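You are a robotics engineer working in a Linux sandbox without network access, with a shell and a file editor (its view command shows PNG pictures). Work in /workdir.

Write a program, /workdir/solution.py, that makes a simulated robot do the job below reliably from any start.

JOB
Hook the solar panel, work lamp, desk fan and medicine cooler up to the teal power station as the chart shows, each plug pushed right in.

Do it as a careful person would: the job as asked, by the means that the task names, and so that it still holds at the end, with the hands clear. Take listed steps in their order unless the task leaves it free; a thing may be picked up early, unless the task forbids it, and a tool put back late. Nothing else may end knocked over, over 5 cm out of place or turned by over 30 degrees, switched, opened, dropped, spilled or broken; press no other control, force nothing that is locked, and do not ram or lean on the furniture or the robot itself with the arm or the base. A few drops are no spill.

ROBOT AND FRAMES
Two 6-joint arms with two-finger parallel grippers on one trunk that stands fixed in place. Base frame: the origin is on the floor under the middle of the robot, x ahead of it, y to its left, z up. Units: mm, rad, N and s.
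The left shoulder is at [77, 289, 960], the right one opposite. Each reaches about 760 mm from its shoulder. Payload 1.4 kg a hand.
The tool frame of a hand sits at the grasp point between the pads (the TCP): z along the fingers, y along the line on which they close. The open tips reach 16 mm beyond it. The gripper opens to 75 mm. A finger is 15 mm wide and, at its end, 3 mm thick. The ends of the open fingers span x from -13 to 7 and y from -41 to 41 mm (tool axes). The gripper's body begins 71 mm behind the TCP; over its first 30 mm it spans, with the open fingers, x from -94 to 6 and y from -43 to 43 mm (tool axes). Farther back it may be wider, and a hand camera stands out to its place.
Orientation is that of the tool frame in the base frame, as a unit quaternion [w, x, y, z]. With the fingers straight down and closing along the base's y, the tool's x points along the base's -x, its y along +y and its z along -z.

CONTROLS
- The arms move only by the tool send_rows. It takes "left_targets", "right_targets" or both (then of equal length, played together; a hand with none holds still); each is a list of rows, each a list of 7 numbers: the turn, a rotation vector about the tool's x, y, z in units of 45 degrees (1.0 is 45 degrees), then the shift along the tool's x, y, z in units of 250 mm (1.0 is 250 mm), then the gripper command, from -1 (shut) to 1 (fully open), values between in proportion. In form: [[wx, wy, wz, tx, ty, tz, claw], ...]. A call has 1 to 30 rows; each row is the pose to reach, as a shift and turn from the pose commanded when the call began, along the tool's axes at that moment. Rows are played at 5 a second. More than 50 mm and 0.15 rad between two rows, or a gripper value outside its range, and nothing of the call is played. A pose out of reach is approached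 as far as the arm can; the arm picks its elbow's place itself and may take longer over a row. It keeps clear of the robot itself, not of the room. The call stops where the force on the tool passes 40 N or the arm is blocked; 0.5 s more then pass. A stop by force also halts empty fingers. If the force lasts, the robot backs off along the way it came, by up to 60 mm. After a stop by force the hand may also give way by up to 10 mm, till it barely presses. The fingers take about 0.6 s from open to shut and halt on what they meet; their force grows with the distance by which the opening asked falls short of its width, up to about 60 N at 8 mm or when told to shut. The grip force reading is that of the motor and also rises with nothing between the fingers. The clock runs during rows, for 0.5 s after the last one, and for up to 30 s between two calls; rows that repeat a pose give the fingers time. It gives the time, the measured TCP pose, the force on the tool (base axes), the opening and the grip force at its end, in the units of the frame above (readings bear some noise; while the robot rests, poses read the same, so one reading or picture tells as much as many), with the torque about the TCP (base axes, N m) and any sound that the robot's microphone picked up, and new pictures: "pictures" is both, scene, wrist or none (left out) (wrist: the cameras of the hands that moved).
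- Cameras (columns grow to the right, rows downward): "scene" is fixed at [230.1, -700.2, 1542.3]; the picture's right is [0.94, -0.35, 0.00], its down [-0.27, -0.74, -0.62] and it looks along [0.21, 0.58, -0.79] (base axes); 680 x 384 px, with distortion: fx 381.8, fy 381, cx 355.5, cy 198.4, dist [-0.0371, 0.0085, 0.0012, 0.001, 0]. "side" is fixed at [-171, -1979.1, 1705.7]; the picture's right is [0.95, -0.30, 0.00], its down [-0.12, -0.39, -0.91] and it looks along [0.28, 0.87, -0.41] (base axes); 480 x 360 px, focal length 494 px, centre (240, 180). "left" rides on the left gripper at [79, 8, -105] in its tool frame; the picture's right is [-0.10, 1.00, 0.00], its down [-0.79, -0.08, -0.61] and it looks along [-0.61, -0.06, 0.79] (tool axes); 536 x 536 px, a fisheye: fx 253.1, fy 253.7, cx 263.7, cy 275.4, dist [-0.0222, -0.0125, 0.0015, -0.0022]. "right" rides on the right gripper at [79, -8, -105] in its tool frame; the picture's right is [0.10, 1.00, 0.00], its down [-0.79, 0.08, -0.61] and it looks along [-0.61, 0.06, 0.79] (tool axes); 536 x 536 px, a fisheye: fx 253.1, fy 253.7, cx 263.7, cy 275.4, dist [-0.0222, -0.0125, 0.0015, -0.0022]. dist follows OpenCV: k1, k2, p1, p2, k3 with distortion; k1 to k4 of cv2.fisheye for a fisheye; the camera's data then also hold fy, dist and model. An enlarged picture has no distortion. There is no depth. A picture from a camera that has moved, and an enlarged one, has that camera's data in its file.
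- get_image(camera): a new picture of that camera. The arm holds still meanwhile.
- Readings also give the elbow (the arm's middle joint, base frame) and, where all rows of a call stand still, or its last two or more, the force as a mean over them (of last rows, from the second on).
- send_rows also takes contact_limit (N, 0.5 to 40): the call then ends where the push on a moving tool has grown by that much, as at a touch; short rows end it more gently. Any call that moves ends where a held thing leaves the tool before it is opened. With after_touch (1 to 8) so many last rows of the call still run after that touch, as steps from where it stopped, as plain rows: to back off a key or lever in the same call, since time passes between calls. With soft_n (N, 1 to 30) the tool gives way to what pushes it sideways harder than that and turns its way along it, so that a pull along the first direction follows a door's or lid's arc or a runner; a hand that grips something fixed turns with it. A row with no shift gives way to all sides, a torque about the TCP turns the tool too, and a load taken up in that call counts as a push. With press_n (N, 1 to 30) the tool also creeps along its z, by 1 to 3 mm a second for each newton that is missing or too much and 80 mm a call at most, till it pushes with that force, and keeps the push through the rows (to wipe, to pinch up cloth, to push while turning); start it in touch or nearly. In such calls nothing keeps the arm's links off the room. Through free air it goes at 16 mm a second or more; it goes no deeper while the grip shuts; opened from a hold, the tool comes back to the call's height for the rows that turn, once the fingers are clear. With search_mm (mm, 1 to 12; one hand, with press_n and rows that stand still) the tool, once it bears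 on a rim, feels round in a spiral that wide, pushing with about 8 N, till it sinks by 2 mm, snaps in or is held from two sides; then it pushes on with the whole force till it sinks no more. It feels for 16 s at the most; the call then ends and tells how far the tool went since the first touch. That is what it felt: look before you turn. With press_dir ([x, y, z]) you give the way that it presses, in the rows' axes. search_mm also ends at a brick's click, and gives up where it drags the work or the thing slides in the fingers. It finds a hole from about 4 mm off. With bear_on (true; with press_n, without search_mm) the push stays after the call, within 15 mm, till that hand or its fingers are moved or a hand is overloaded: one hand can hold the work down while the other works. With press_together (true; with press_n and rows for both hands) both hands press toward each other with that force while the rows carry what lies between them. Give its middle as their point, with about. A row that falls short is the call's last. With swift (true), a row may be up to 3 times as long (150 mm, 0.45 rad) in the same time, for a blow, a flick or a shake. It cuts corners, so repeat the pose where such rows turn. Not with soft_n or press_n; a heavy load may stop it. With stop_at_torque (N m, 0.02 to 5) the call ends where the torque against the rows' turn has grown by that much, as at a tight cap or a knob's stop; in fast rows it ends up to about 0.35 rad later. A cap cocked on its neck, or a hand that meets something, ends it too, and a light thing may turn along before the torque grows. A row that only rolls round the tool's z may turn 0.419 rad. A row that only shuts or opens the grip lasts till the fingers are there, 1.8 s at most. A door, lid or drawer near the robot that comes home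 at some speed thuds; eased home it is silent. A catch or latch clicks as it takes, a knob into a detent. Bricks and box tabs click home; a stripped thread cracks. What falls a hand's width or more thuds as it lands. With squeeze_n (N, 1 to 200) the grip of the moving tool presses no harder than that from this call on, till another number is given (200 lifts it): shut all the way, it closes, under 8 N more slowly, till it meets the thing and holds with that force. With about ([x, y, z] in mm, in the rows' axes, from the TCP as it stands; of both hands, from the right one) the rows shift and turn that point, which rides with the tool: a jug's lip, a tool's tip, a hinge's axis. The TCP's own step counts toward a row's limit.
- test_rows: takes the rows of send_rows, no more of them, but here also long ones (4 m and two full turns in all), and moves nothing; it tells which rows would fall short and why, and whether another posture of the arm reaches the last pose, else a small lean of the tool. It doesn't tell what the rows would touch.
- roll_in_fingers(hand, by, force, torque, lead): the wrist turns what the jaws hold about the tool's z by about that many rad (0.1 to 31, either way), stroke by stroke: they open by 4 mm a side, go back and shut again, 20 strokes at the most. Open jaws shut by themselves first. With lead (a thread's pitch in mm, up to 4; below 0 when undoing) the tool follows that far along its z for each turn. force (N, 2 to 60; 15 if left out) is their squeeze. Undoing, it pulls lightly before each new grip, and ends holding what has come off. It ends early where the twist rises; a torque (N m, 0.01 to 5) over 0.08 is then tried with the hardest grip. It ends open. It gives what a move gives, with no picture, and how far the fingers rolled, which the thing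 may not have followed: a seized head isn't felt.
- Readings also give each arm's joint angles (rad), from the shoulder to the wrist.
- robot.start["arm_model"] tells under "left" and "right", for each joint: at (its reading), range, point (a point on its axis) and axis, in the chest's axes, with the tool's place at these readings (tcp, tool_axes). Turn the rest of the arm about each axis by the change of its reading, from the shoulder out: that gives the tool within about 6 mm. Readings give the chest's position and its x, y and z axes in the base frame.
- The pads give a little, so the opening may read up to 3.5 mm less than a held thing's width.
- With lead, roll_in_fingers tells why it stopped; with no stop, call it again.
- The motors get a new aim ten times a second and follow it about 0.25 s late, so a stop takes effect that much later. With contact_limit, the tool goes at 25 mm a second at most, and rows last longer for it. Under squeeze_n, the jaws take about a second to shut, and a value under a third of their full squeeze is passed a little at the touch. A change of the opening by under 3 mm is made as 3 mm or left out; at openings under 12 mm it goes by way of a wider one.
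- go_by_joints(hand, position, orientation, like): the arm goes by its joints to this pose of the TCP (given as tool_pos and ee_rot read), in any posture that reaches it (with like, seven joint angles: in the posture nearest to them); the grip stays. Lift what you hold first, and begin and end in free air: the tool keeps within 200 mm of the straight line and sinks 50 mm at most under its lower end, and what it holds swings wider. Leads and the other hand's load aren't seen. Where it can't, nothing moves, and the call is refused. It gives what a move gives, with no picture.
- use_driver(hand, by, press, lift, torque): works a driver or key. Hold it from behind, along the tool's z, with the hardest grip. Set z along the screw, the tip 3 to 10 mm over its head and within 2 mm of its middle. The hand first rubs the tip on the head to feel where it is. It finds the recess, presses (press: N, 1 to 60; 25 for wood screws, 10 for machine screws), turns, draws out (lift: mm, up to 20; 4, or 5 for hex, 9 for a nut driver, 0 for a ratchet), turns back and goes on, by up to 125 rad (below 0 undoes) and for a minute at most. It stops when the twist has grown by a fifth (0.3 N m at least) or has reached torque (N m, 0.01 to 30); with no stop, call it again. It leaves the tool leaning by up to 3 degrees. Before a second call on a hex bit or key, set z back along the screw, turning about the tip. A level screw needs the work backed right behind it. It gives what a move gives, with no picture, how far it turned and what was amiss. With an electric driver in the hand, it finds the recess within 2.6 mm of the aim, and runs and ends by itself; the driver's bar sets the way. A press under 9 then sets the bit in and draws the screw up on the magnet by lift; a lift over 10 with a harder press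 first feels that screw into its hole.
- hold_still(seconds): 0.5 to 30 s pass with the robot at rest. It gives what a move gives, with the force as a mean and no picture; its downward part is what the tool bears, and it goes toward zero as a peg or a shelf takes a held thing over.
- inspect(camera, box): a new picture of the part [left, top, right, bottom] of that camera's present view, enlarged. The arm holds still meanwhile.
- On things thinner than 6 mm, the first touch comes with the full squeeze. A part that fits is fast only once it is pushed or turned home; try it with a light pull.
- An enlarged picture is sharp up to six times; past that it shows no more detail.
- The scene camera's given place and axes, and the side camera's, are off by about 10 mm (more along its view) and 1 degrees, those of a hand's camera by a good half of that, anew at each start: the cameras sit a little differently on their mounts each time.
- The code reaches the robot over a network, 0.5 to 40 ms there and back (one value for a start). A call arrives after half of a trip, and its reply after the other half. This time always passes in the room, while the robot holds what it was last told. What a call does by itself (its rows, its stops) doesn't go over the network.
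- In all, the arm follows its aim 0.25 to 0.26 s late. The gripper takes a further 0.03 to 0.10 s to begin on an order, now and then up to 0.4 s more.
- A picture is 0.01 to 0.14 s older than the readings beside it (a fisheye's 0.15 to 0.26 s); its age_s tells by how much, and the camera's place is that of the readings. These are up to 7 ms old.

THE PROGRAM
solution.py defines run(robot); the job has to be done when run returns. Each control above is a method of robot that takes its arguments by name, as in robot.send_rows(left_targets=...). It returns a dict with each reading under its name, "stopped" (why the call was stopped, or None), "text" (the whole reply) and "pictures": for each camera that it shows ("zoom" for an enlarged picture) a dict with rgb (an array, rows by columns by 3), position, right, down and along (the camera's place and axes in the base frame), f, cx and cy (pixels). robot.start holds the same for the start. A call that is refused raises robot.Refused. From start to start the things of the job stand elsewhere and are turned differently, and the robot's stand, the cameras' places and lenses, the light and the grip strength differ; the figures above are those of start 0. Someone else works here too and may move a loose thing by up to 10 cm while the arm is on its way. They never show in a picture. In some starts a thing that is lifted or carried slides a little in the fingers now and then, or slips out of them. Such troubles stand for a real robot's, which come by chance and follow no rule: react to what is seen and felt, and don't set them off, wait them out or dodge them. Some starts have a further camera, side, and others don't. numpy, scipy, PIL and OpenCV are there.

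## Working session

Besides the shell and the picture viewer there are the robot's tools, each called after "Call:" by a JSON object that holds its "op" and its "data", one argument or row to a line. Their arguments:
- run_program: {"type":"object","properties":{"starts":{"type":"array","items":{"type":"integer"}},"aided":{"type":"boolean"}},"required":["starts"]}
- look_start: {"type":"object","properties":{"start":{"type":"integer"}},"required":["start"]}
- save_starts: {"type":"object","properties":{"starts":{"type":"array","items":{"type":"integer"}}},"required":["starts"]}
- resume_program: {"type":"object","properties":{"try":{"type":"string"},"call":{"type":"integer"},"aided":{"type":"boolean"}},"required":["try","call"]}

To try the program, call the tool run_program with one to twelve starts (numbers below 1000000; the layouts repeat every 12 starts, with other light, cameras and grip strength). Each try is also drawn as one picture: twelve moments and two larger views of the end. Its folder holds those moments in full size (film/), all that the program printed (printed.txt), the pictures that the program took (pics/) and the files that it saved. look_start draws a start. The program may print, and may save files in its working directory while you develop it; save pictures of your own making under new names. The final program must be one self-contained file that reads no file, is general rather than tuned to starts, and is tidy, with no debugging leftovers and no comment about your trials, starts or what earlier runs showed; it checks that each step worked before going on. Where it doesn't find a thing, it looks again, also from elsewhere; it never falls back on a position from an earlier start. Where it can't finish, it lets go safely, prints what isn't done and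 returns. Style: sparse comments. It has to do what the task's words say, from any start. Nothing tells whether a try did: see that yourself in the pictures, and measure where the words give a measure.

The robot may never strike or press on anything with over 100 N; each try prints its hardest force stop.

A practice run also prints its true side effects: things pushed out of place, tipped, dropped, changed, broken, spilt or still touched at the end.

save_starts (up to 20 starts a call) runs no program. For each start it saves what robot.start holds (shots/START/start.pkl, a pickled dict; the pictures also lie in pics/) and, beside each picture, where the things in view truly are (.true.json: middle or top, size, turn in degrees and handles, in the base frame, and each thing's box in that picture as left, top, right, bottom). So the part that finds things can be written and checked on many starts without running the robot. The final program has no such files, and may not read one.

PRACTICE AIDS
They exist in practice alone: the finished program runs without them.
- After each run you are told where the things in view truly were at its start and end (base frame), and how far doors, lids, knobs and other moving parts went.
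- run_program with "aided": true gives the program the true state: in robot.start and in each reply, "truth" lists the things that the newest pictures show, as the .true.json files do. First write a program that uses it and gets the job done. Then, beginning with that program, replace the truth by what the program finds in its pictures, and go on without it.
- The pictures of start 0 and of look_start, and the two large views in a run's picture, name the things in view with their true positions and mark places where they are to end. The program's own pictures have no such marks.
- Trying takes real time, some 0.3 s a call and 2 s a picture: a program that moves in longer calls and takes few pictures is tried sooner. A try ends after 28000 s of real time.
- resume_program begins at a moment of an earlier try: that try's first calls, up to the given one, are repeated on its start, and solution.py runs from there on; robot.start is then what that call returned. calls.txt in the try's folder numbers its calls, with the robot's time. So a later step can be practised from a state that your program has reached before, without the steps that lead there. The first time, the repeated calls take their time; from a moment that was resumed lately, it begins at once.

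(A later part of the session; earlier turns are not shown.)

```bash
cd /workdir && cat src/f_job.py
```

```text
# ---------------------------------------------------------------- the job

TILT = 45 * DEG  # the hand's body clears a device's front, and its camera the mat
PARTED = 32.0
CARRY_Z = MAT_Z + 70
HIGH_Z = MAT_Z + 160
SPAN = 398.0  # between a lead's plugs when one begins to drag the other
PUSHES = [6, 9, 12, 15, 18, 21, 24, 27, 30]
PECKS = [(0, 0), (0, 1.0), (1.2, -0.5), (-1.2, -0.5)]
ROCKING = [(0, 0), (2.5, 0), (2.5, 0), (0.5, 2), (0.5, -2), (-1.5, 0), (0, 0), (0, 0)]  # degrees nose down, left


def grasp_of(kind, tilt=TILT, flip=0, roll=0.0, lift=0.7):
    """The hand's pose in the frame of a lying plug, its fingertips lift over the mat."""
    height = 5.5 * np.sin(tilt) + 15.7 * np.cos(tilt) + lift + 17 * abs(roll) - KINDS[kind][1] / 2
    middle = level([-BODY / 2, 0, 0], flip * np.pi) @ frame(axes=turn([roll, 0, 0]))
    return middle @ tool_at((-17 * np.sin(tilt), 0, height), 0, tilt)


def slanted(push):
    """The devices are light: a push that also bears down keeps them from sliding."""
    return np.array([push, 0, -min(push, 2) - 0.85 * max(push - 8, 0)])


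def trail(tail, first, last):
    """Where a lead's tail comes to lie when its head is moved from first to last."""
    for head in np.linspace(first, last, 15):
        tail = head + unit(tail - head) * min(norm(tail - head), SPAN)
    return tail


class Job:
    def __init__(self, robot):
        self.arms = [Arm(robot, side) for side in ("left", "right")]
        self.devices = {name: Device(name) for name in DEVICES}
        self.station = self.devices["power station"]
        self.sockets = [Socket(label, self.devices[name], *rest) for label, name, *rest in CHART]
        self.area = self.top = self.open_ground = None
        self.tilt = TILT

    def lead(self, colour):
        """A lead's sockets: the device's, then the station's."""
        return [socket for socket in self.sockets if socket.colour == colour]

    # ------------------------------------------------------------ moving

    def distance(self, points):
        return np.min([device.distance(points) for device in self.devices.values() if device.pose is not None]
                      + [np.full(points.shape[:-1], 200)], 0)

    def clearance(self, arm, pose):
        """From the hand at this pose, and from its wrist, to the nearest device."""
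        wrist = arm.chain(arm.solve(frame(-arm.shift) @ pose))[1][3:5] + arm.shift
        distances = self.distance(np.vstack([wrist, carry(pose, hand_points(PARTED))]))
        return min(distances[:2].min() - WRIST_RADIUS, distances[2:].min())

    def can(self, arm, pose):
        return arm.room(pose) > 0.08 and all(arm.room(lifted) > 0.03 and self.clearance(arm, lifted) > 5
                                             for lifted in (pose, frame([0, 0, 55]) @ pose))

    def travel(self, arm, goal, height, **options):
        """Go to goal by way of this height, drawing back from the devices as far as it takes."""
        for other in self.arms:
            if other is not arm and norm(other.pose[:3, 3] - parking(other)[:3, 3]) > 120:
                self.travel_alone(other, parking(other), HIGH_Z)
        self.travel_alone(arm, goal, height, **options)

    def travel_alone(self, arm, goal, height, **options):
        ends = [arm.pose, goal]
        margin = min(15, *(self.clearance(arm, pose) - 1 for pose in ends))
        for back in (0, 20, 40, 70, 100):
            route = [frame([-back, 0, max(height - pose[2, 3], 0)]) @ pose for pose in ends] + [goal]
            poses = [pose for a, b in zip(ends[:1] + route, route) for pose in between(a, b, 20)]
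            if all(self.clearance(arm, pose) > margin for pose in poses):
                break
        arm.go(*route, **options)

    def nearer_arm(self, y):
        return self.arms[0] if y > 0 else self.arms[1]

    # ------------------------------------------------------------ looking

    def prepare(self):
        self.arms[1].go(parking(self.arms[1]))
        shots = tour(self.arms[0]) + tour(self.arms[1])
        [keep('tour', v, side=a.side) for a, v in shots]  #dev
        calibrate(self.arms, shots)
        top = TopView([view for _, view in shots if view.pose[2, 2] < -0.7])
        places = [plug.middle[:2] for colour in TINTS for plug in top.plugs(colour)[:2]
                  if plug.score > (0.92 if colour == "white" else 0.85)]
        if len(places) < 3:
            raise Trouble("the leads were not found")
        self.area = np.array([np.min(places, 0), np.max(places, 0)])
        log('area', self.area.ravel(), len(places))
        for arm in self.arms:
            arm.opening = PARTED

    def find_devices(self, wanted):
        """Look along the row for these devices' sockets; a second time from other places."""
        spots = []
        for x, shift in ((self.area[0, 0] + 50, 0), (self.area[0, 0] + 10, 75)):
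            posts = np.linspace(self.area[1, 1] - 100, self.area[0, 1] + 100, 5)
            if len(wanted) == 1 and wanted[0].pose is not None:
                posts = wanted[0].pose[1, 3] + np.array([50, -50])
            for y in posts + shift:
                arm = self.nearer_arm(y)
                self.travel(arm, tool_at((x, y, MAT_Z + 128), 0, 38 * DEG), MAT_Z + 128, settle=2)
                view = arm.zoom(np.array([x + 160, y - shift / 2, SOCKET_Z]), 330)
                keep('front', view)
                spots += spot_sockets(view)
            missing = []
            for device in wanted:
                own = [spot for spot in spots if device is self.station or self.station.pose is None
                       or self.station.distance(spot[2]) > 25]
                if not device.place_by(own):
                    missing.append(device.name)
            if not missing:
                return
        raise Trouble("not found: " + ", ".join(missing))

    def look_from_above(self, x, y, z):
        arm = self.nearer_arm(y)
        pose = tool_at((x + 60, y, z), 0, 10 * DEG)
        while self.clearance(arm, pose) < 30 or arm.room(pose) < 0.1 < pose[0, 3] - 300:
            pose[0, 3] -= 10
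        self.travel(arm, pose, HIGH_Z, settle=2)
        return arm

    def survey(self):
        posts = np.linspace(self.area[1, 1] - 60, self.area[0, 1] + 60, 4)
        views = [self.look_from_above(self.area[:, 0].mean(), y, MAT_Z + 200).look() for y in posts]
        self.top = TopView(views)
        [keep('top', v) for v in views]  #dev
        fronts = sorted(tuple(carry(device.pose, [0, y, 0])[1::-1]) for device in self.devices.values()
                        for y in device.boxes[0][2:4])
        x, y, _ = self.top.grid.transpose(2, 0, 1)
        self.open_ground = (x < np.interp(y, *np.transpose(fronts)) - 4) & (x > self.area[0, 0] - 80)
        self.open_ground &= (y > self.area[0, 1] - 110) & (y < self.area[1, 1] + 110)

    def examine(self, plug):
        """The plug as a close look shows it, of the kind that fits best."""
        view = self.look_from_above(*plug.middle[:2], HIGH_Z).zoom(plug.middle, 110)
        near = TopView([view], plug.middle[:2] + [[-60], [60]])
        rough = near.plugs(plug.colour, norm(near.grid - plug.middle, axis=2) < 20) or [plug]
        guesses = [Plug(plug.colour, kind, lying(kind, rough[0].middle, heading_of(rough[0].pose)))
                   for kind in {socket.kind for socket in self.lead(plug.colour) if not socket.done}]
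        fits = [guess.fitted(view, [4.5, 2, 2, 0.3, 0.3]) for guess in guesses]
        best = max(fits, key=lambda fit: fit.score)
        beside = [(x, side * y, 0) for x in range(-28, 1, 2) for side in (1, -1)
                  for y in np.arange(KINDS[best.kind][0] / 2 + 4, 21)]
        best.crowded = np.sum(near.at(near.others(plug.colour), carry(best.pose, beside)) > 0.6) > 8
        keep('plug', view, colour=plug.colour, kind=best.kind, pose=best.pose)
        log('examine', plug.colour, plug.middle[:2], plug.score, '->', best.middle, round(heading_of(best.pose) / DEG), rough[0].score, [(f.kind, round(f.score, 2)) for f in fits], 'crowded' * int(best.crowded))
        return best

    def loose_plugs(self, colour):
        """What the survey shows of a lead's loose plugs, best first."""
        seated = [carry(socket.pose, [-10, 0, -30]) for socket in self.lead(colour) if socket.done]
        return [plug for plug in self.top.plugs(colour, self.open_ground)
                if all(norm(plug.middle - place) > 30 for place in seated)]

    def find_plugs(self, colour):
        found, count = [], sum(not socket.done for socket in self.lead(colour))
        for rough in self.loose_plugs(colour):
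            plug = self.examine(rough)
            if plug.score > 0.6 and all(norm(plug.middle - other.middle) > 10 for other in found):
                found.append(plug)
            if len(found) == count:
                break
        if not found:
            raise Trouble(f"no loose {colour} plug was found")
        return found

    def measure(self, arm, socket):
        for _ in range(2):
            views = []
            for y in (90 * arm.sign, 0):
                self.travel(arm, socket.pose @ tool_at((-75, y, 60), 0, 40 * DEG), MAT_Z + 90, settle=2)
                views.insert(0, arm.zoom(socket.pose[:3, 3], 130))
                keep('face', views[0], label=socket.label, pose=socket.pose)
            if socket.measure(views):
                return
            self.find_devices([socket.device])
        raise Trouble(f"the socket {socket.label} was not found")

    def looks_empty(self, arm, socket):
        view = arm.zoom(socket.pose[:3, 3], 130)
        keep('check', view, S=socket.pose)
        return socket.ray_in(view, 5) is not None

    # ------------------------------------------------------------ planning

    def pushers(self, socket):
        """The arms that can push a plug into this socket, the better one first."""
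        rooms = {arm: arm.room(socket.pose @ grasp_of(socket.kind), slanted(25)) for arm in self.arms}
        least = np.clip(max(rooms.values()), 0, 0.3)
        return [arm for arm in sorted(rooms, key=rooms.get, reverse=True) if rooms[arm] >= least]

    def across(self, colour, place):
        """How far a place lies from the station's middle toward this lead's device."""
        middle = self.station.pose[1, 3]
        return (place[1] - middle) * np.sign(self.lead(colour)[0].pose[1, 3] - middle)

    def lane(self, socket, points):
        """Whether these points will lie under the cord from this socket."""
        x, y, _ = np.moveaxis(carry(inv(socket.pose), points), -1, 0)
        toward = np.sign(self.lead(socket.colour)[0].pose[1, 3] - self.station.pose[1, 3])
        return (np.abs(y - toward * (x / 25) ** 2) < 24) & (x > -190)

    def plan_move(self, plug, socket, tail, keep_free=None):
        """An arm, a grasp and a free spot to lay the plug on so that it can be taken to its socket from there."""
        lift = 4.5 if plug.crowded else 1.0
        grasps = [grasp_of(plug.kind, tilt * DEG, flip, roll * DEG, lift)
                  for roll in (0, 12, -12) for tilt in (0, 20, 40) for flip in (0, 1)]
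        holds = [(arm, grasp) for grasp in grasps for arm in self.arms if self.can(arm, plug.pose @ grasp)]
        taken = self.top.others(plug.colour) > 0.6
        if keep_free:
            taken |= self.lane(keep_free, self.top.grid)
        space = ndimage.distance_transform_edt(~taken & self.open_ground).astype(np.float32)
        anchors = [carry(other.pose, [-BODY / 2, 0, 0])[:2] for other in self.lead(plug.colour) if other.done]
        here, options = plug.middle[:2], []
        (x0, y0), (x1, y1) = self.area + [[0, -25], [0, 25]]
        for spot in np.mgrid[x0:x1:12, y0:y1:61j].reshape(2, -1).T:
            backward = max((here - spot) @ plug.pose[:2, 0], 0)
            merit = min(self.top.at(space, spot), 40) - (0.1 if keep_free else 0.02) * norm(spot - here) - 0.1 * backward
            end = anchors[0] if anchors else here if tail is None else trail(tail.middle[:2], here, spot)
            if anchors and norm(spot - end) > SPAN - 50 or norm(spot - here) < 40 * plug.crowded:
                continue
            if tail is not None:
                merit += min(self.top.at(space, end), 40) + 0.6 * min(self.across(plug.colour, end) + 35, 0)
            pulled = min(norm(spot - here) / 150, 1) * unit(spot - end) + 0.3 * plug.pose[:2, 0]
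            for heading in np.arange(-120, 121, 15) * DEG:
                bend = wrap(heading - np.arctan2(pulled[1], pulled[0]))
                options.append((merit - 8 * bend ** 2, spot, heading))
        pushers = self.pushers(socket)
        for merit, spot, heading in sorted(options, key=lambda option: -option[0]) if holds else []:
            picks = [lying(plug.kind, spot, heading + swing * DEG) @ grasp_of(plug.kind) for swing in (-18, 18)]
            if keep_free or any(all(self.can(arm, pick) for pick in picks) for arm in pushers):
                pose = lying(plug.kind, spot, heading)
                for arm, grasp in holds:
                    swing = heading_of(pose @ grasp) - heading_of(plug.pose @ grasp)
                    if abs(swing) < 150 * DEG and self.can(arm, pose @ grasp):
                        log('plan', arm.side, 'to', spot, round(heading / DEG), 'merit', merit, 'tail', None if tail is None else trail(tail.middle[:2], here, spot), 'tool z', (plug.pose @ grasp)[:3, 2], len(holds))
                        return arm, grasp, pose
        raise Trouble(f"the {plug.colour} plug lies out of reach")

    # ------------------------------------------------------------ handling

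    def pick(self, arm, plug, grasp):
        goal = plug.pose @ grasp
        self.travel(arm, frame([0, 0, 45]) @ goal, MAT_Z + 100)
        arm.land(frame([0, 0, 16]) @ goal, (0, 0, 20), 6, learn=0.8)
        arm.land(goal, (0, 0, 20), 6)
        log('down', gap_between(arm.pose, goal)[:3], gap_between(arm.pose, goal)[3:] / DEG)
        if arm.pose[2, 3] > goal[2, 3] + 5:
            raise Trouble(f"something is in the way beside the {plug.colour} plug")
        arm.grip(0)
        log('grip', arm.gap, gap_between(arm.pose, goal)[:3])
        if abs(arm.gap + 1 - KINDS[plug.kind][0]) > 1.3:
            raise Trouble(f"the fingers did not close on the {plug.colour} plug alone")
        hand = arm.pose
        x, _, z = carry(inv(hand), plug.pose[:3, 3])
        ahead = unit(hand[:3, :3].T @ plug.pose[:3, 0] * [1, 0, 1])
        left = np.array([0, np.sign(grasp[1, 1]), 0])
        arm.held = frame([x, 0, z], np.c_[ahead, left, np.cross(ahead, left)])

    def lay(self, arm, goal):
        self.travel(arm, frame([0, 0, 25]) @ goal, CARRY_Z, step=16)
        arm.land(frame([0, 0, 1]) @ goal, (0, 0, 20), 6)
        self.let_go(arm)

    def let_go(self, arm):
        arm.held = None
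        arm.grip(PARTED)
        hand = arm.pose
        if hand[2, 3] < CARRY_Z:
            arm.go(frame(-18 * hand[:3, 2]) @ hand, frame([0, 0, 45] - 22 * hand[:3, 2]) @ hand, step=12)

    def sight(self, arm, socket, reach):
        """See how the plug sits in the fingers and where the socket is, in one picture."""
        view = arm.zoom(carry(socket.pose, [-20, 0, 4]), 110)
        hand = arm.pose
        plug = Plug(socket.colour, socket.kind, hand @ arm.held).fitted(view, [1.5, 0.4, 0.4, 3, 5], hand)
        keep('own', view, colour=plug.colour, kind=plug.kind, pose=plug.pose, hand=hand, held=arm.held, S=socket.pose)
        log('sight', plug.score, gap_between(frame(), inv(plug.pose) @ hand @ arm.held) / [1, 1, 1, DEG, DEG, DEG])
        if plug.score < 0.55:
            raise Trouble(f"the {plug.colour} plug has slid in the fingers")
        arm.held = inv(hand) @ plug.pose
        if socket.follow(view, plug, reach) < 0.5:
            raise Trouble(f"the socket {socket.label} is not where it was")
        self.choose_tilt(arm, socket)

    def seat_pose(self, arm, socket, place, rock=(0, 0)):
        """The hand's pose with the plug's tip at this place in the socket's frame."""
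        hand = tool_at((0, 0, 0), rock[1] * DEG, self.tilt - rock[0] * DEG)
        return socket.pose @ frame(place - carry(hand @ arm.held, [KINDS[socket.kind][2], 0, 0])) @ hand

    def choose_tilt(self, arm, socket):
        """A plug jams with its nose up, so hold it a little nose down if the device leaves the hand room."""
        level_tilt = TILT - np.arcsin((tool_at((0, 0, 0), 0, TILT) @ arm.held)[2, 0])
        if abs(level_tilt - TILT) < 16 * DEG:
            for self.tilt in level_tilt + np.array([-1.2, -0.4, 0.4, 1.2]) * DEG:
                if self.clearance(arm, self.seat_pose(arm, socket, (KINDS[socket.kind][2], 0, 0))) > 2:
                    return
        raise Trouble(f"the {socket.colour} plug has turned in the fingers")

    def tip_place(self, arm, socket):
        return carry(inv(socket.pose) @ arm.pose @ arm.held, [KINDS[socket.kind][2], 0, 0])

    def bear(self, arm, socket, push, rocking=((0, 0),)):
        tip = self.tip_place(arm, socket)
        goals = [self.seat_pose(arm, socket, tip, rock) for rock in rocking]
        return arm.press(goals, carry(socket.pose, tip), socket.pose[:3, :3] @ slanted(push))

    def push_home(self, arm, socket):
        """Push harder step by step, and rock a plug that sticks. Tells whether it snapped in."""
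        tips = []
        for push in PUSHES:
            stop = self.bear(arm, socket, push)
            log('push', push, self.tip_place(arm, socket), arm.force, arm.heard)
            if tips and not (stop or arm.snapped) and self.tip_place(arm, socket)[0] < tips[-1][0] + 0.55:
                stop = self.bear(arm, socket, push, ROCKING)
                log('rock', push, self.tip_place(arm, socket), arm.force, arm.heard)
            tips.append(self.tip_place(arm, socket))
            gain = tips[-1] - tips[0]
            astray = norm(gain[1:]) > 3 + 0.1 * push or tips[-1][0] > KINDS[socket.kind][2] + 6
            if arm.snapped or stop or astray or push >= 15 and gain[0] < 0.7:
                break
        for less in (push / 2, 0):
            self.bear(arm, socket, less)
        return arm.snapped

    def insert(self, arm, socket):
        self.tilt = TILT
        self.travel(arm, self.seat_pose(arm, socket, (-45, 0, 8)), CARRY_Z, step=16, settle=2)
        for y, z in PECKS:
            self.sight(arm, socket, 7)
            back = -20 * socket.pose[:3, 0]
            arm.land(self.seat_pose(arm, socket, (-7, y, z)), back, learn=1.0)
            log('rehearsal', self.tip_place(arm, socket))
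            self.sight(arm, socket, 3)
            arm.land(self.seat_pose(arm, socket, (-6, y, z)), back, learn=0.5)
            log('rehearsal', self.tip_place(arm, socket))
            arm.heard = ""
            arm.land(self.seat_pose(arm, socket, (2, y, z)), back)
            log('landed', (y, z), self.tip_place(arm, socket), gap_between(arm.pose, self.seat_pose(arm, socket, (0, 0, 0)))[3:] / DEG, 'tilt', self.tilt / DEG, 'clear', self.clearance(arm, self.seat_pose(arm, socket, (KINDS[socket.kind][2], 0, 0))))
            if self.push_home(arm, socket):
                self.let_go(arm)
                socket.done = arm.snapped and not self.looks_empty(arm, socket)
                return
            arm.go(self.seat_pose(arm, socket, (-25, 0, 0)), step=5, settle=2)
        raise Trouble(f"the {socket.colour} plug did not go into {socket.label}")

    def free_hands(self):
        """Lay what a hand holds down flat, away from the devices, and lift the hand clear."""
        for arm in self.arms:
            if arm.held is not None:
                hand = arm.pose
                plug = hand @ arm.held
                flat = level([*plug[:2, 3], MAT_Z + 7], heading_of(plug)) @ inv(arm.held)
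                goal = flat if flat[2, 2] < hand[2, 2] else frame([0, 0, MAT_Z + 17 - hand[2, 3]]) @ hand
                goal[2, 3] = max(goal[2, 3], MAT_Z + 16)
                while self.clearance(arm, goal) < 60 and goal[0, 3] > self.area[0, 0]:
                    goal[0, 3] -= 5
                with suppress(Trouble):
                    arm.go(frame([0, 0, max(hand[2, 3] - goal[2, 3], 0)]) @ goal, goal, step=8, settle=1)
            if arm.opening < PARTED or arm.pose[2, 3] < CARRY_Z:
                with suppress(Trouble):
                    self.let_go(arm)

    # ------------------------------------------------------------ the steps

    def shift(self, plug, tail=None, keep_free=None):
        socket = next(socket for socket in self.lead(plug.colour) if socket.kind == plug.kind and not socket.done)
        log('MOVE', plug.colour, plug.kind, 'in the way' * bool(keep_free))
        arm, grasp, pose = self.plan_move(plug, socket, tail, keep_free)
        self.pick(arm, plug, grasp)
        self.lay(arm, pose @ grasp)

    def in_the_way(self, socket):
        """Another lead's plug that the cord from this socket of the station would come to lie on."""
        for colour in {other.colour for other in self.sockets if not other.done} - {socket.colour}:
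            for rough in self.loose_plugs(colour)[:2]:
                if socket.device is self.station and self.lane(socket, rough.middle):
                    plug = self.examine(rough)
                    if plug.score > 0.6:
                        return plug
        return None

    def advance(self, socket, history):
        """Do the next thing that this socket needs, and tell what that was."""
        self.survey()
        plug = self.in_the_way(socket) if len(history) < 2 else None
        if plug:
            self.shift(plug, keep_free=socket)
            return "cleared"
        plugs = sorted(self.find_plugs(socket.colour), key=lambda plug: -self.across(plug.colour, plug.middle))
        if len(plugs) == 2 and self.across(socket.colour, plugs[1].middle) < -90 and history.count("brought") < 2:
            self.shift(*plugs)
            return "brought"
        plugs.sort(key=lambda plug: plug.kind != socket.kind)
        plug, grasp = plugs[0], grasp_of(socket.kind)
        if plug.kind != socket.kind:
            raise Trouble(f"the {socket.colour} lead's {socket.kind} plug was not found")
        arms = [arm for arm in self.pushers(socket) if self.can(arm, plug.pose @ grasp)]
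        if not arms or history[-2:] == ["failed"] * 2 or plug.crowded and history[-1:] != ["moved"]:
            self.shift(*plugs)
            return "moved"
        log('INSERT', socket.label, arms[0].side)
        self.measure(arms[0], socket)
        self.pick(arms[0], plug, grasp)
        self.insert(arms[0], socket)
        return "pushed"

    def connect(self, socket):
        history = []
        while not socket.done and len(history) < 8:
            checkpoint(socket.label, self)
            try:
                history.append(self.advance(socket, history))
            except Trouble as trouble:
                log('TROUBLE', trouble)
                history.append("failed")
                self.free_hands()
                self.troubles = getattr(self, 'troubles', 0) + 1  #dev
                assert self.troubles < 8  #dev

    def recheck(self):
        for socket in sorted(self.sockets, key=lambda socket: socket.pose[1, 3]):
            if socket.done:
                arm = self.nearer_arm(socket.pose[1, 3])
                self.travel(arm, socket.pose @ tool_at((-80, 0, 70), 0, 40 * DEG), MAT_Z + 100, settle=2)
                socket.done = not self.looks_empty(arm, socket)

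    def work(self):
        for _ in range(2):
            for socket in self.sockets:
                self.connect(socket)
            self.recheck()
            if all(socket.done for socket in self.sockets):
                return
```

```bash
cd /workdir && cat src/a_geo.py src/b_arm.py
```

```text
"""Hooks four devices up to the power station. Lengths in mm, poses as 4x4 matrices in the base frame."""
from contextlib import suppress
from functools import cache

import cv2
import numpy as np
from scipy import ndimage, sparse
from scipy.optimize import least_squares, minimize
from scipy.sparse.csgraph import connected_components
from scipy.spatial.transform import Rotation

DEG = np.pi / 180
inv = np.linalg.inv
norm = np.linalg.norm


class Trouble(Exception):
    """A step did not work."""


# ---------------------------------------------------------------- geometry

def turn(vector):
    angle = norm(vector)
    if angle < 1e-12:
        return np.eye(3)
    x, y, z = np.asarray(vector) / angle
    k = np.array([[0, -z, y], [z, 0, -x], [-y, x, 0]])
    return np.eye(3) + np.sin(angle) * k + (1 - np.cos(angle)) * k @ k


def turn_of(matrix):
    return Rotation.from_matrix(matrix[:3, :3]).as_rotvec()


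def frame(place=(0, 0, 0), axes=None):
    pose = np.eye(4)
    pose[:3, 3] = place
    if axes is not None:
        pose[:3, :3] = axes
    return pose


def nudge(step):
    return frame(step[:3], turn(step[3:6]))


def level(place, heading):
    return frame(place, turn([0, 0, heading]))


def heading_of(pose):
    return np.arctan2(-pose[0, 1], pose[1, 1])


def wrap(angle):
    return (angle + np.pi) % (2 * np.pi) - np.pi


def carry(pose, points):
    return np.asarray(points, float) @ pose[:3, :3].T + pose[:3, 3]


def gap_between(goal, pose):
    """Shift and turn, in base axes, from pose to goal."""
    return np.r_[goal[:3, 3] - pose[:3, 3], turn_of(goal[:3, :3] @ pose[:3, :3].T)]


def unit(vectors):
    return vectors / (norm(vectors, axis=-1, keepdims=True) + 1e-12)


def tool_at(place, heading, tilt):
    """Fingers down, then leaned so that they point along the heading by tilt."""
    return level(place, heading) @ frame(axes=turn([0, np.pi - tilt, 0]))


def along(corners, spacing, trim=0.0):
    """Points on a polyline, and its direction at each."""
    points, ways = [], []
    corners = np.asarray(corners, float)
    for a, b in zip(corners, corners[1:]):
        length = norm(b - a)
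        for s in np.linspace(trim, length - trim, max(2, int((length - 2 * trim) / spacing) + 1)):
            points.append(a + (b - a) * s / length)
            ways.append((b - a) / length)
    return np.array(points), np.array(ways)


# ---------------------------------------------------------------- pictures

def lookup(image, pixels):
    pixels = np.asarray(pixels, np.float32)
    flat = pixels.reshape(-1, 2)
    table = np.pad(flat, ((0, -len(flat) % 1024), (0, 0))).reshape(-1, 1024, 2)
    values = cv2.remap(image, table, None, cv2.INTER_LINEAR, borderMode=cv2.BORDER_REPLICATE)
    return values.reshape((-1,) + image.shape[2:])[:len(flat)].reshape(pixels.shape[:-1] + image.shape[2:])


def blur(image, sigma):
    return cv2.GaussianBlur(image, (0, 0), sigma)


def stated_pose(picture):
    axes = np.array([picture["right"], picture["down"], picture["along"]]).T
    return frame(picture["position"], Rotation.from_matrix(axes).as_matrix())


class View:
    """A picture from a hand camera, with its lens and its place."""

    def __init__(self, picture, pose):
        self.rgb = np.asarray(picture["rgb"], np.float32)
        self.grey = self.rgb.mean(2)
        self.focal = np.array([picture["f"], picture.get("fy", picture["f"])])
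        self.centre = np.array([picture["cx"], picture["cy"]]) - 0.5
        self.bend = np.r_[1, picture["dist"]][::-1] if picture.get("model") == "fisheye" else None
        self.pose = pose
        self.clear = np.ones(self.grey.shape, np.float32)

    def pixels(self, points, pose=None):
        local = carry(inv(self.pose if pose is None else pose), points)
        if self.bend is None:
            scale = 1 / np.maximum(local[..., 2], 1e-3)
        else:
            radius = np.hypot(local[..., 0], local[..., 1]) + 1e-9
            angle = np.minimum(np.arctan2(radius, local[..., 2]), 1.5)
            scale = angle * np.polyval(self.bend, angle ** 2) / radius
        return self.centre + self.focal * local[..., :2] * scale[..., None]

    def rays(self, pixels):
        """Unit vectors in the camera's axes."""
        flat = (np.asarray(pixels, float) - self.centre) / self.focal
        radius = norm(flat, axis=-1, keepdims=True) + 1e-12
        angle = np.arctan(radius)
        if self.bend is not None:
            for _ in range(10):
                angle = np.minimum(radius / np.polyval(self.bend, angle ** 2), 1.4)
        return np.concatenate([flat / radius * np.sin(angle), np.cos(angle)], -1)

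    def shows(self, pixels):
        size = np.array(self.grey.shape[::-1])
        return np.all((pixels > 1) & (pixels < size - 2), -1) & (lookup(self.clear, pixels) > 0.5)


def normals_of(pixels, ahead):
    return unit(ahead - pixels)[..., ::-1] * [1, -1]


def find_edges(image, pixels, normals, reach, sign=0):
    """How far along each normal the nearest strong edge lies, and its strength."""
    steps = np.arange(-reach - 1, reach + 1.01, 0.5)
    profile = lookup(image, pixels[:, None] + steps[:, None] * normals[:, None])
    slope = profile[:, 2:] - profile[:, :-2]
    if slope.ndim == 3:
        slope = norm(slope, axis=2)
    else:
        slope = np.maximum(slope * sign, 0) if sign else np.abs(slope)
    steps = steps[1:-1]
    best = (slope * np.exp(-0.7 * (steps / reach) ** 2))[:, 1:-1].argmax(1) + 1
    a, b, c = (slope[np.arange(len(best)), best + k] for k in (-1, 0, 1))
    fine = np.clip((a - c) / np.minimum(a - 2 * b + c, -1e-6) / 2, -1, 1)
    return steps[best] + 0.5 * fine, b


def peak_of(scores):
    """Where a table of scores is highest, between its entries."""
    top = np.array(np.unravel_index(scores.argmax(), scores.shape))
    padded, fine = np.pad(scores, 1, "reflect"), []
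    for step in np.eye(scores.ndim, dtype=int):
        a, b, c = (padded[tuple(top + 1 + k * step)] for k in (-1, 0, 1))
        fine.append((a - c) / min(a - 2 * b + c, -1e-9) / 2)
    return top + fine
# ---------------------------------------------------------------- arms

JOINTS = [0, 1, 3, 4, 5, 6]
LINK_KG = [1.3, 0.9, 0.46, 0.35, 0.8]
SAG = np.array([0.03, 0.03, 0.03, 0.28, 0.33, 0.3]) * DEG  # per N m
BACKLASH = 0.15 * DEG
STIFFNESS = np.array([80, 80, 80, 10, 10, 10.0])  # N m per rad
FRICTION = np.array([4, 12, 10, 8, 8, 6.5]) / 1000  # rad by which a moving joint trails its command
OPEN = 75.0
WRIST_RADIUS = 55
FINGER = [[(7, 0, 15), (7, 3, 15), (-9, 0, 15), (-9, 3, 15), (8, 7, -15), (8, 0, -15), (-34, 0, -15)],
          [(8, 7, -15), (8, 0, -15), (-34, 0, -15), (8, 23, -50), (8, 23, -68), (8, 0, -68), (-57, 0, -36),
           (-57, 23, -56)],
          [(-57, 0, -36), (-57, 23, -56), (-70, 0, -45), (-95, 0, -55), (-95, 10, -60)]]


class Arm:
    """One arm. Its aim and readings are the motors' view; pose and goals are where the hand truly is."""

    def __init__(self, robot, side):
        self.robot, self.side = robot, side
        self.sign = 1 if side == "left" else -1
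        start = robot.start
        model = start["arm_model"][side]
        chest = np.array(start["chest position"], float)
        self.home = np.array(model["at"])[JOINTS]
        self.limits = np.array(model["range"])[JOINTS]
        self.pivots = np.array(model["point"])[JOINTS] + chest
        self.axes = unit(np.array(model["axis"])[JOINTS])
        self.home_pose = frame(model["tcp"] + chest, Rotation.from_matrix(np.array(model["tool_axes"]).T).as_matrix())
        self.stated_mount = inv(self.home_pose) @ stated_pose(start["pictures"][side])
        self.mount = self.stated_mount.copy()
        self.lens = View(start["pictures"][side], None)
        self.offsets = np.zeros(6)
        self.shift = np.zeros(3)
        self.load = np.zeros(6)
        self.way = np.ones(6)
        self.lag = {1: FRICTION.copy(), -1: -FRICTION}
        self.joints = self.home.copy()
        self.base_link = self.home[0]
        self.aim = self.home_pose.copy()
        self.opening = OPEN
        self.reply, self.heard = start, ""
        self.held = None  # a held plug's pose in the hand

    def chain(self, joints):
        """The tool's pose, and a point on and the direction of each joint's axis."""
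        axes, place = np.eye(3), np.zeros(3)
        pivots, ways = [], []
        for pivot, axis, angle in zip(self.pivots, self.axes, joints - self.home):
            pivots.append(axes @ pivot + place)
            ways.append(axes @ axis)
            axes = axes @ turn(axis * angle)
            place = pivots[-1] - axes @ pivot
        return frame(place, axes) @ self.home_pose, np.array(pivots), np.array(ways)

    def forward(self, joints):
        return self.chain(joints)[0]

    def jacobian(self, joints, point):
        _, pivots, ways = self.chain(joints)
        return np.vstack([np.cross(ways, point - pivots).T, ways.T])

    def solve(self, goal, joints=None):
        if joints is None:
            out = goal[:2, 3] - self.pivots[0, :2]
            bearing = np.arctan2(out[1], out[0])
            joints = np.array([-self.sign * bearing, 0.6, 1.6, 0.6, 1.57, -self.sign * (bearing - heading_of(goal))])
        weight = np.r_[1, 1, 1, 200, 200, 200]
        for _ in range(30):
            pose, pivots, ways = self.chain(joints)
            miss = gap_between(goal, pose) * weight
            if norm(miss) < 0.005:
                break
            slopes = np.vstack([np.cross(ways, pose[:3, 3] - pivots).T, 200 * ways.T])
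            step = np.linalg.solve(slopes.T @ slopes + 10 * np.eye(6), slopes.T @ miss)
            joints = joints + step * min(1, 0.4 / (np.abs(step).max() + 1e-12))
        return joints

    def room(self, goal, force=(0, 0, 0)):
        """How far (rad) the motors' aims are from their ends at this pose; below 0 it is out of reach."""
        goal = frame(-self.shift) @ goal
        joints = self.solve(goal)
        if norm(self.forward(joints)[:3, 3] - goal[:3, 3]) > 0.5:
            return -1.0
        wound = self.jacobian(joints, goal[:3, 3])[:3].T @ force / 1000 / STIFFNESS
        joints = joints - self.offsets + [0 * wound, wound]
        return min(np.min(joints - self.limits[:, 0]), np.min(self.limits[:, 1] - joints), joints[:, 2].min() - 0.4)

    def droop(self, joints):
        """How far the links lie from the motors' readings."""
        pose, pivots, ways = self.chain(joints + self.offsets)
        centres = np.vstack([(pivots[1:4] + pivots[2:5]) / 2, pivots[5], carry(pose, [-44, 0, -110])])
        weights = np.outer(LINK_KG, [0, 0, -9.81e-3])
        torque = np.array([0] + [np.cross(centres[i - 1:] - pivots[i], weights[i - 1:]).sum(0) @ ways[i]
                                 for i in range(1, 6)]) - self.load
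        return self.offsets + SAG * torque + BACKLASH * np.tanh(torque / 0.1)

    def link_angles(self):
        angles = self.joints + self.droop(self.joints)
        angles[0] += self.base_link - self.joints[0]
        return angles

    def motor_angles(self, goal):
        links = self.solve(frame(-self.shift) @ goal)
        return links - self.droop(links - self.offsets)

    @property
    def pose(self):
        return frame(self.shift) @ self.forward(self.link_angles())

    @property
    def gap(self):
        return self.reply[self.side + "_finger_gap"]

    @property
    def snapped(self):
        return self.heard.rfind("snap") > self.heard.rfind("pop")

    @property
    def force(self):
        return np.array(self.reply.get(self.side + "_mean force", self.reply[self.side + "_ft_force"]))

    def read(self, axes=None):
        """Blend the readings into joint angles; a picture's axes are the finest of them."""
        angles = np.array(self.reply[self.side + "_joint angles"])[JOINTS]
        noise = np.r_[[0.1] * 3, [1e-3 if axes is None else 3e-4] * 3]
        if axes is None:
            axes = Rotation.from_quat(np.roll(self.reply[self.side + "_ee_rot"], -1)).as_matrix()
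        pose = frame(self.reply[self.side + "_tool_pos"], axes)
        slopes = self.jacobian(angles, pose[:3, 3]) / noise[:, None]
        miss = gap_between(pose, self.forward(angles)) / noise
        self.joints = angles + np.linalg.solve(slopes.T @ slopes + np.eye(6) / 6e-4 ** 2, slopes.T @ miss)
        self.base_link = np.clip(self.base_link, self.joints[0] - BACKLASH, self.joints[0] + BACKLASH)

    def play(self, aims):
        """Send the motors through these poses. Returns why the arm was stopped, or None."""
        while aims:
            batch, aims = aims[:30], aims[30:]
            steps = [inv(self.aim) @ aim for aim in batch]
            claw = 2 * self.opening / OPEN - 1
            rows = [np.r_[turn_of(s) / (45 * DEG), s[:3, 3] / 250, claw].tolist() for s in steps]
            self.reply = self.robot.send_rows(**{self.side + "_targets": rows})
            self.read()
            self.heard += self.reply.get("heard") or ""
            self.aim = batch[-1]
            stop = self.reply["stopped"] or ("out of reach" if "out of reach" in self.reply["text"] else None)
            if stop:
                self.take_aim()
            if self.held is not None and self.gap < 7:
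                self.held = None
                raise Trouble(f"the plug slipped out of the {self.side} hand")
            if stop:
                return stop
        return None

    def take_aim(self):
        """Rows count from the commanded pose, which a stop changes: set it anew, to where the arm is."""
        self.aim = self.forward(self.joints)
        orientation = np.roll(Rotation.from_matrix(self.aim[:3, :3]).as_quat(), 1)
        with suppress(self.robot.Refused):
            self.reply = self.robot.go_by_joints(hand=self.side, position=self.aim[:3, 3].tolist(),
                                                 orientation=orientation.tolist(),
                                                 like=list(self.reply[self.side + "_joint angles"]))
            self.read()

    def wait(self, rows):
        return self.play([self.aim] * rows)

    def move(self, aims):
        """Play poses that lie in free air."""
        self.load = np.zeros(6)
        stop = self.play(aims)
        if stop:
            raise Trouble(f"the {self.side} arm was {stop}")

    def go(self, *goals, step=30.0, settle=0):
        aims = [self.aim]
        for goal in goals:
            aims += between(aims[-1], self.forward(self.motor_angles(goal)), step)
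        self.move(aims[1:] + aims[-1:] * settle)
        if np.abs(self.solve(self.aim, self.joints) - self.joints).max() > 0.06:
            log('HELD UP', self.solve(self.aim, self.joints) - self.joints)
            self.take_aim()
            raise Trouble(f"the {self.side} arm was held up")

    def land(self, goal, back, rows=8, learn=0.0):
        """Come to goal from goal + back, each joint running one way so that its friction can be allowed for."""
        self.load = np.zeros(6)
        end = self.motor_angles(goal)
        path = [self.motor_angles(frame(np.multiply(back, s)) @ goal) - end for s in np.linspace(1, 0, rows + 1)]
        self.way = np.where(np.abs(path[0]) > 0.003, np.sign(path[0]), self.way)
        run_up = self.way * np.maximum(0.01 + 2 * FRICTION - self.way * path[0], 0)
        lag = np.where(self.way < 0, self.lag[1], self.lag[-1])
        aims = between(self.aim, self.forward(end + path[0] + run_up), 15)
        aims += [self.forward(end + path[k] + run_up * (1 - k / rows) ** 2 + lag) for k in range(1, rows + 1)]
        self.move(aims)
        for sign, known in self.lag.items():
            seen = np.clip(end + lag - self.joints, sign * FRICTION - 0.012, sign * FRICTION + 0.012)
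            known += learn * (seen - known) * (self.way == -sign)

    def press(self, goals, point, force):
        """Wind the joints' springs up so that the hand, going through goals, bears on a point with this force."""
        self.load = self.jacobian(self.link_angles(), point - self.shift)[:3].T @ force / 1000
        aims = [self.forward(self.motor_angles(goal) + self.load / STIFFNESS) for goal in goals]
        return self.play(between(self.aim, aims[0], 10) + aims + aims[-1:])

    def grip(self, opening):
        self.opening = opening
        self.wait(4)

    def view_of(self, picture):
        self.read(stated_pose(picture)[:3, :3] @ self.stated_mount[:3, :3].T)
        view = View(picture, self.pose @ self.mount)
        view.links = self.link_angles()
        self.hide_hand(view, self.gap)
        return view

    def look(self):
        return self.view_of(self.robot.get_image(camera=self.side)["pictures"][self.side])

    def zoom(self, point, size):
        """An enlarged picture, size mm wide, round a point."""
        camera, last = self.pose @ self.mount, min(self.lens.grey.shape) - 1
        half = np.clip(self.lens.focal[0] * size / 2 / norm(point - camera[:3, 3]), 20, 150)
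        middle = np.clip(self.lens.pixels(point, camera), half, last - half)
        box = [int(round(v)) for v in np.r_[middle - half, middle + half]]
        return self.view_of(self.robot.inspect(camera=self.side, box=box)["pictures"]["zoom"])

    def hide_hand(self, view, gap):
        view.clear[:] = 1
        if view.bend is not None:
            view.clear[:] = 0
            cv2.circle(view.clear, tuple(int(v) for v in view.centre), int(0.487 * len(view.clear)), 1, -1)
        parts = finger_parts(gap)
        parts.append([(x, y, z) for y in np.linspace(-60, 60, 7) for x, z in ((10, -62), (10, -96), (-94, -55))])
        parts.append([(-20, y, z) for y in (-34, 34) for z in (-90, -170)])
        for part in parts:
            outline = np.clip(view.pixels(part, self.mount), -9000, 9000).astype(np.int32)
            cv2.fillConvexPoly(view.clear, cv2.convexHull(outline), 0)


def finger_parts(gap):
    return [(np.array(part) + [0, gap / 2, 0]) * [1, side, 1] for part in FINGER for side in (1, -1)]


@cache
def hand_points(gap):
    corners = [(6, -43), (6, 43), (-80, 43), (-94, 20), (-94, -20), (-80, -43), (6, -43)]
    body = [along([(x, y, z) for x, y in corners], 15)[0] for z in (-71, -100, -150, -200)]
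    camera = np.mgrid[64:95:30, -23:24:46, -120:-89:30].reshape(3, -1).T
    return np.vstack([along(part, 10)[0] for part in finger_parts(gap)] + body + [camera])


def between(first, last, step):
    """Poses from first (left out) to last; the heading never swings round the back."""
    headings = heading_of(first), heading_of(last)
    leans = [turn([0, 0, -h]) @ pose[:3, :3] for h, pose in zip(headings, (first, last))]
    swing, lean, shift = headings[1] - headings[0], turn_of(leans[1] @ leans[0].T), last[:3, 3] - first[:3, 3]
    count = int(np.ceil(max(norm(shift), 280 * np.hypot(swing, norm(lean)), 1e-3) / step))
    return [level(first[:3, 3] + shift * s, headings[0] + swing * s) @ frame(axes=turn(lean * s) @ leans[0])
            for s in np.arange(1, count + 1) / count]
```

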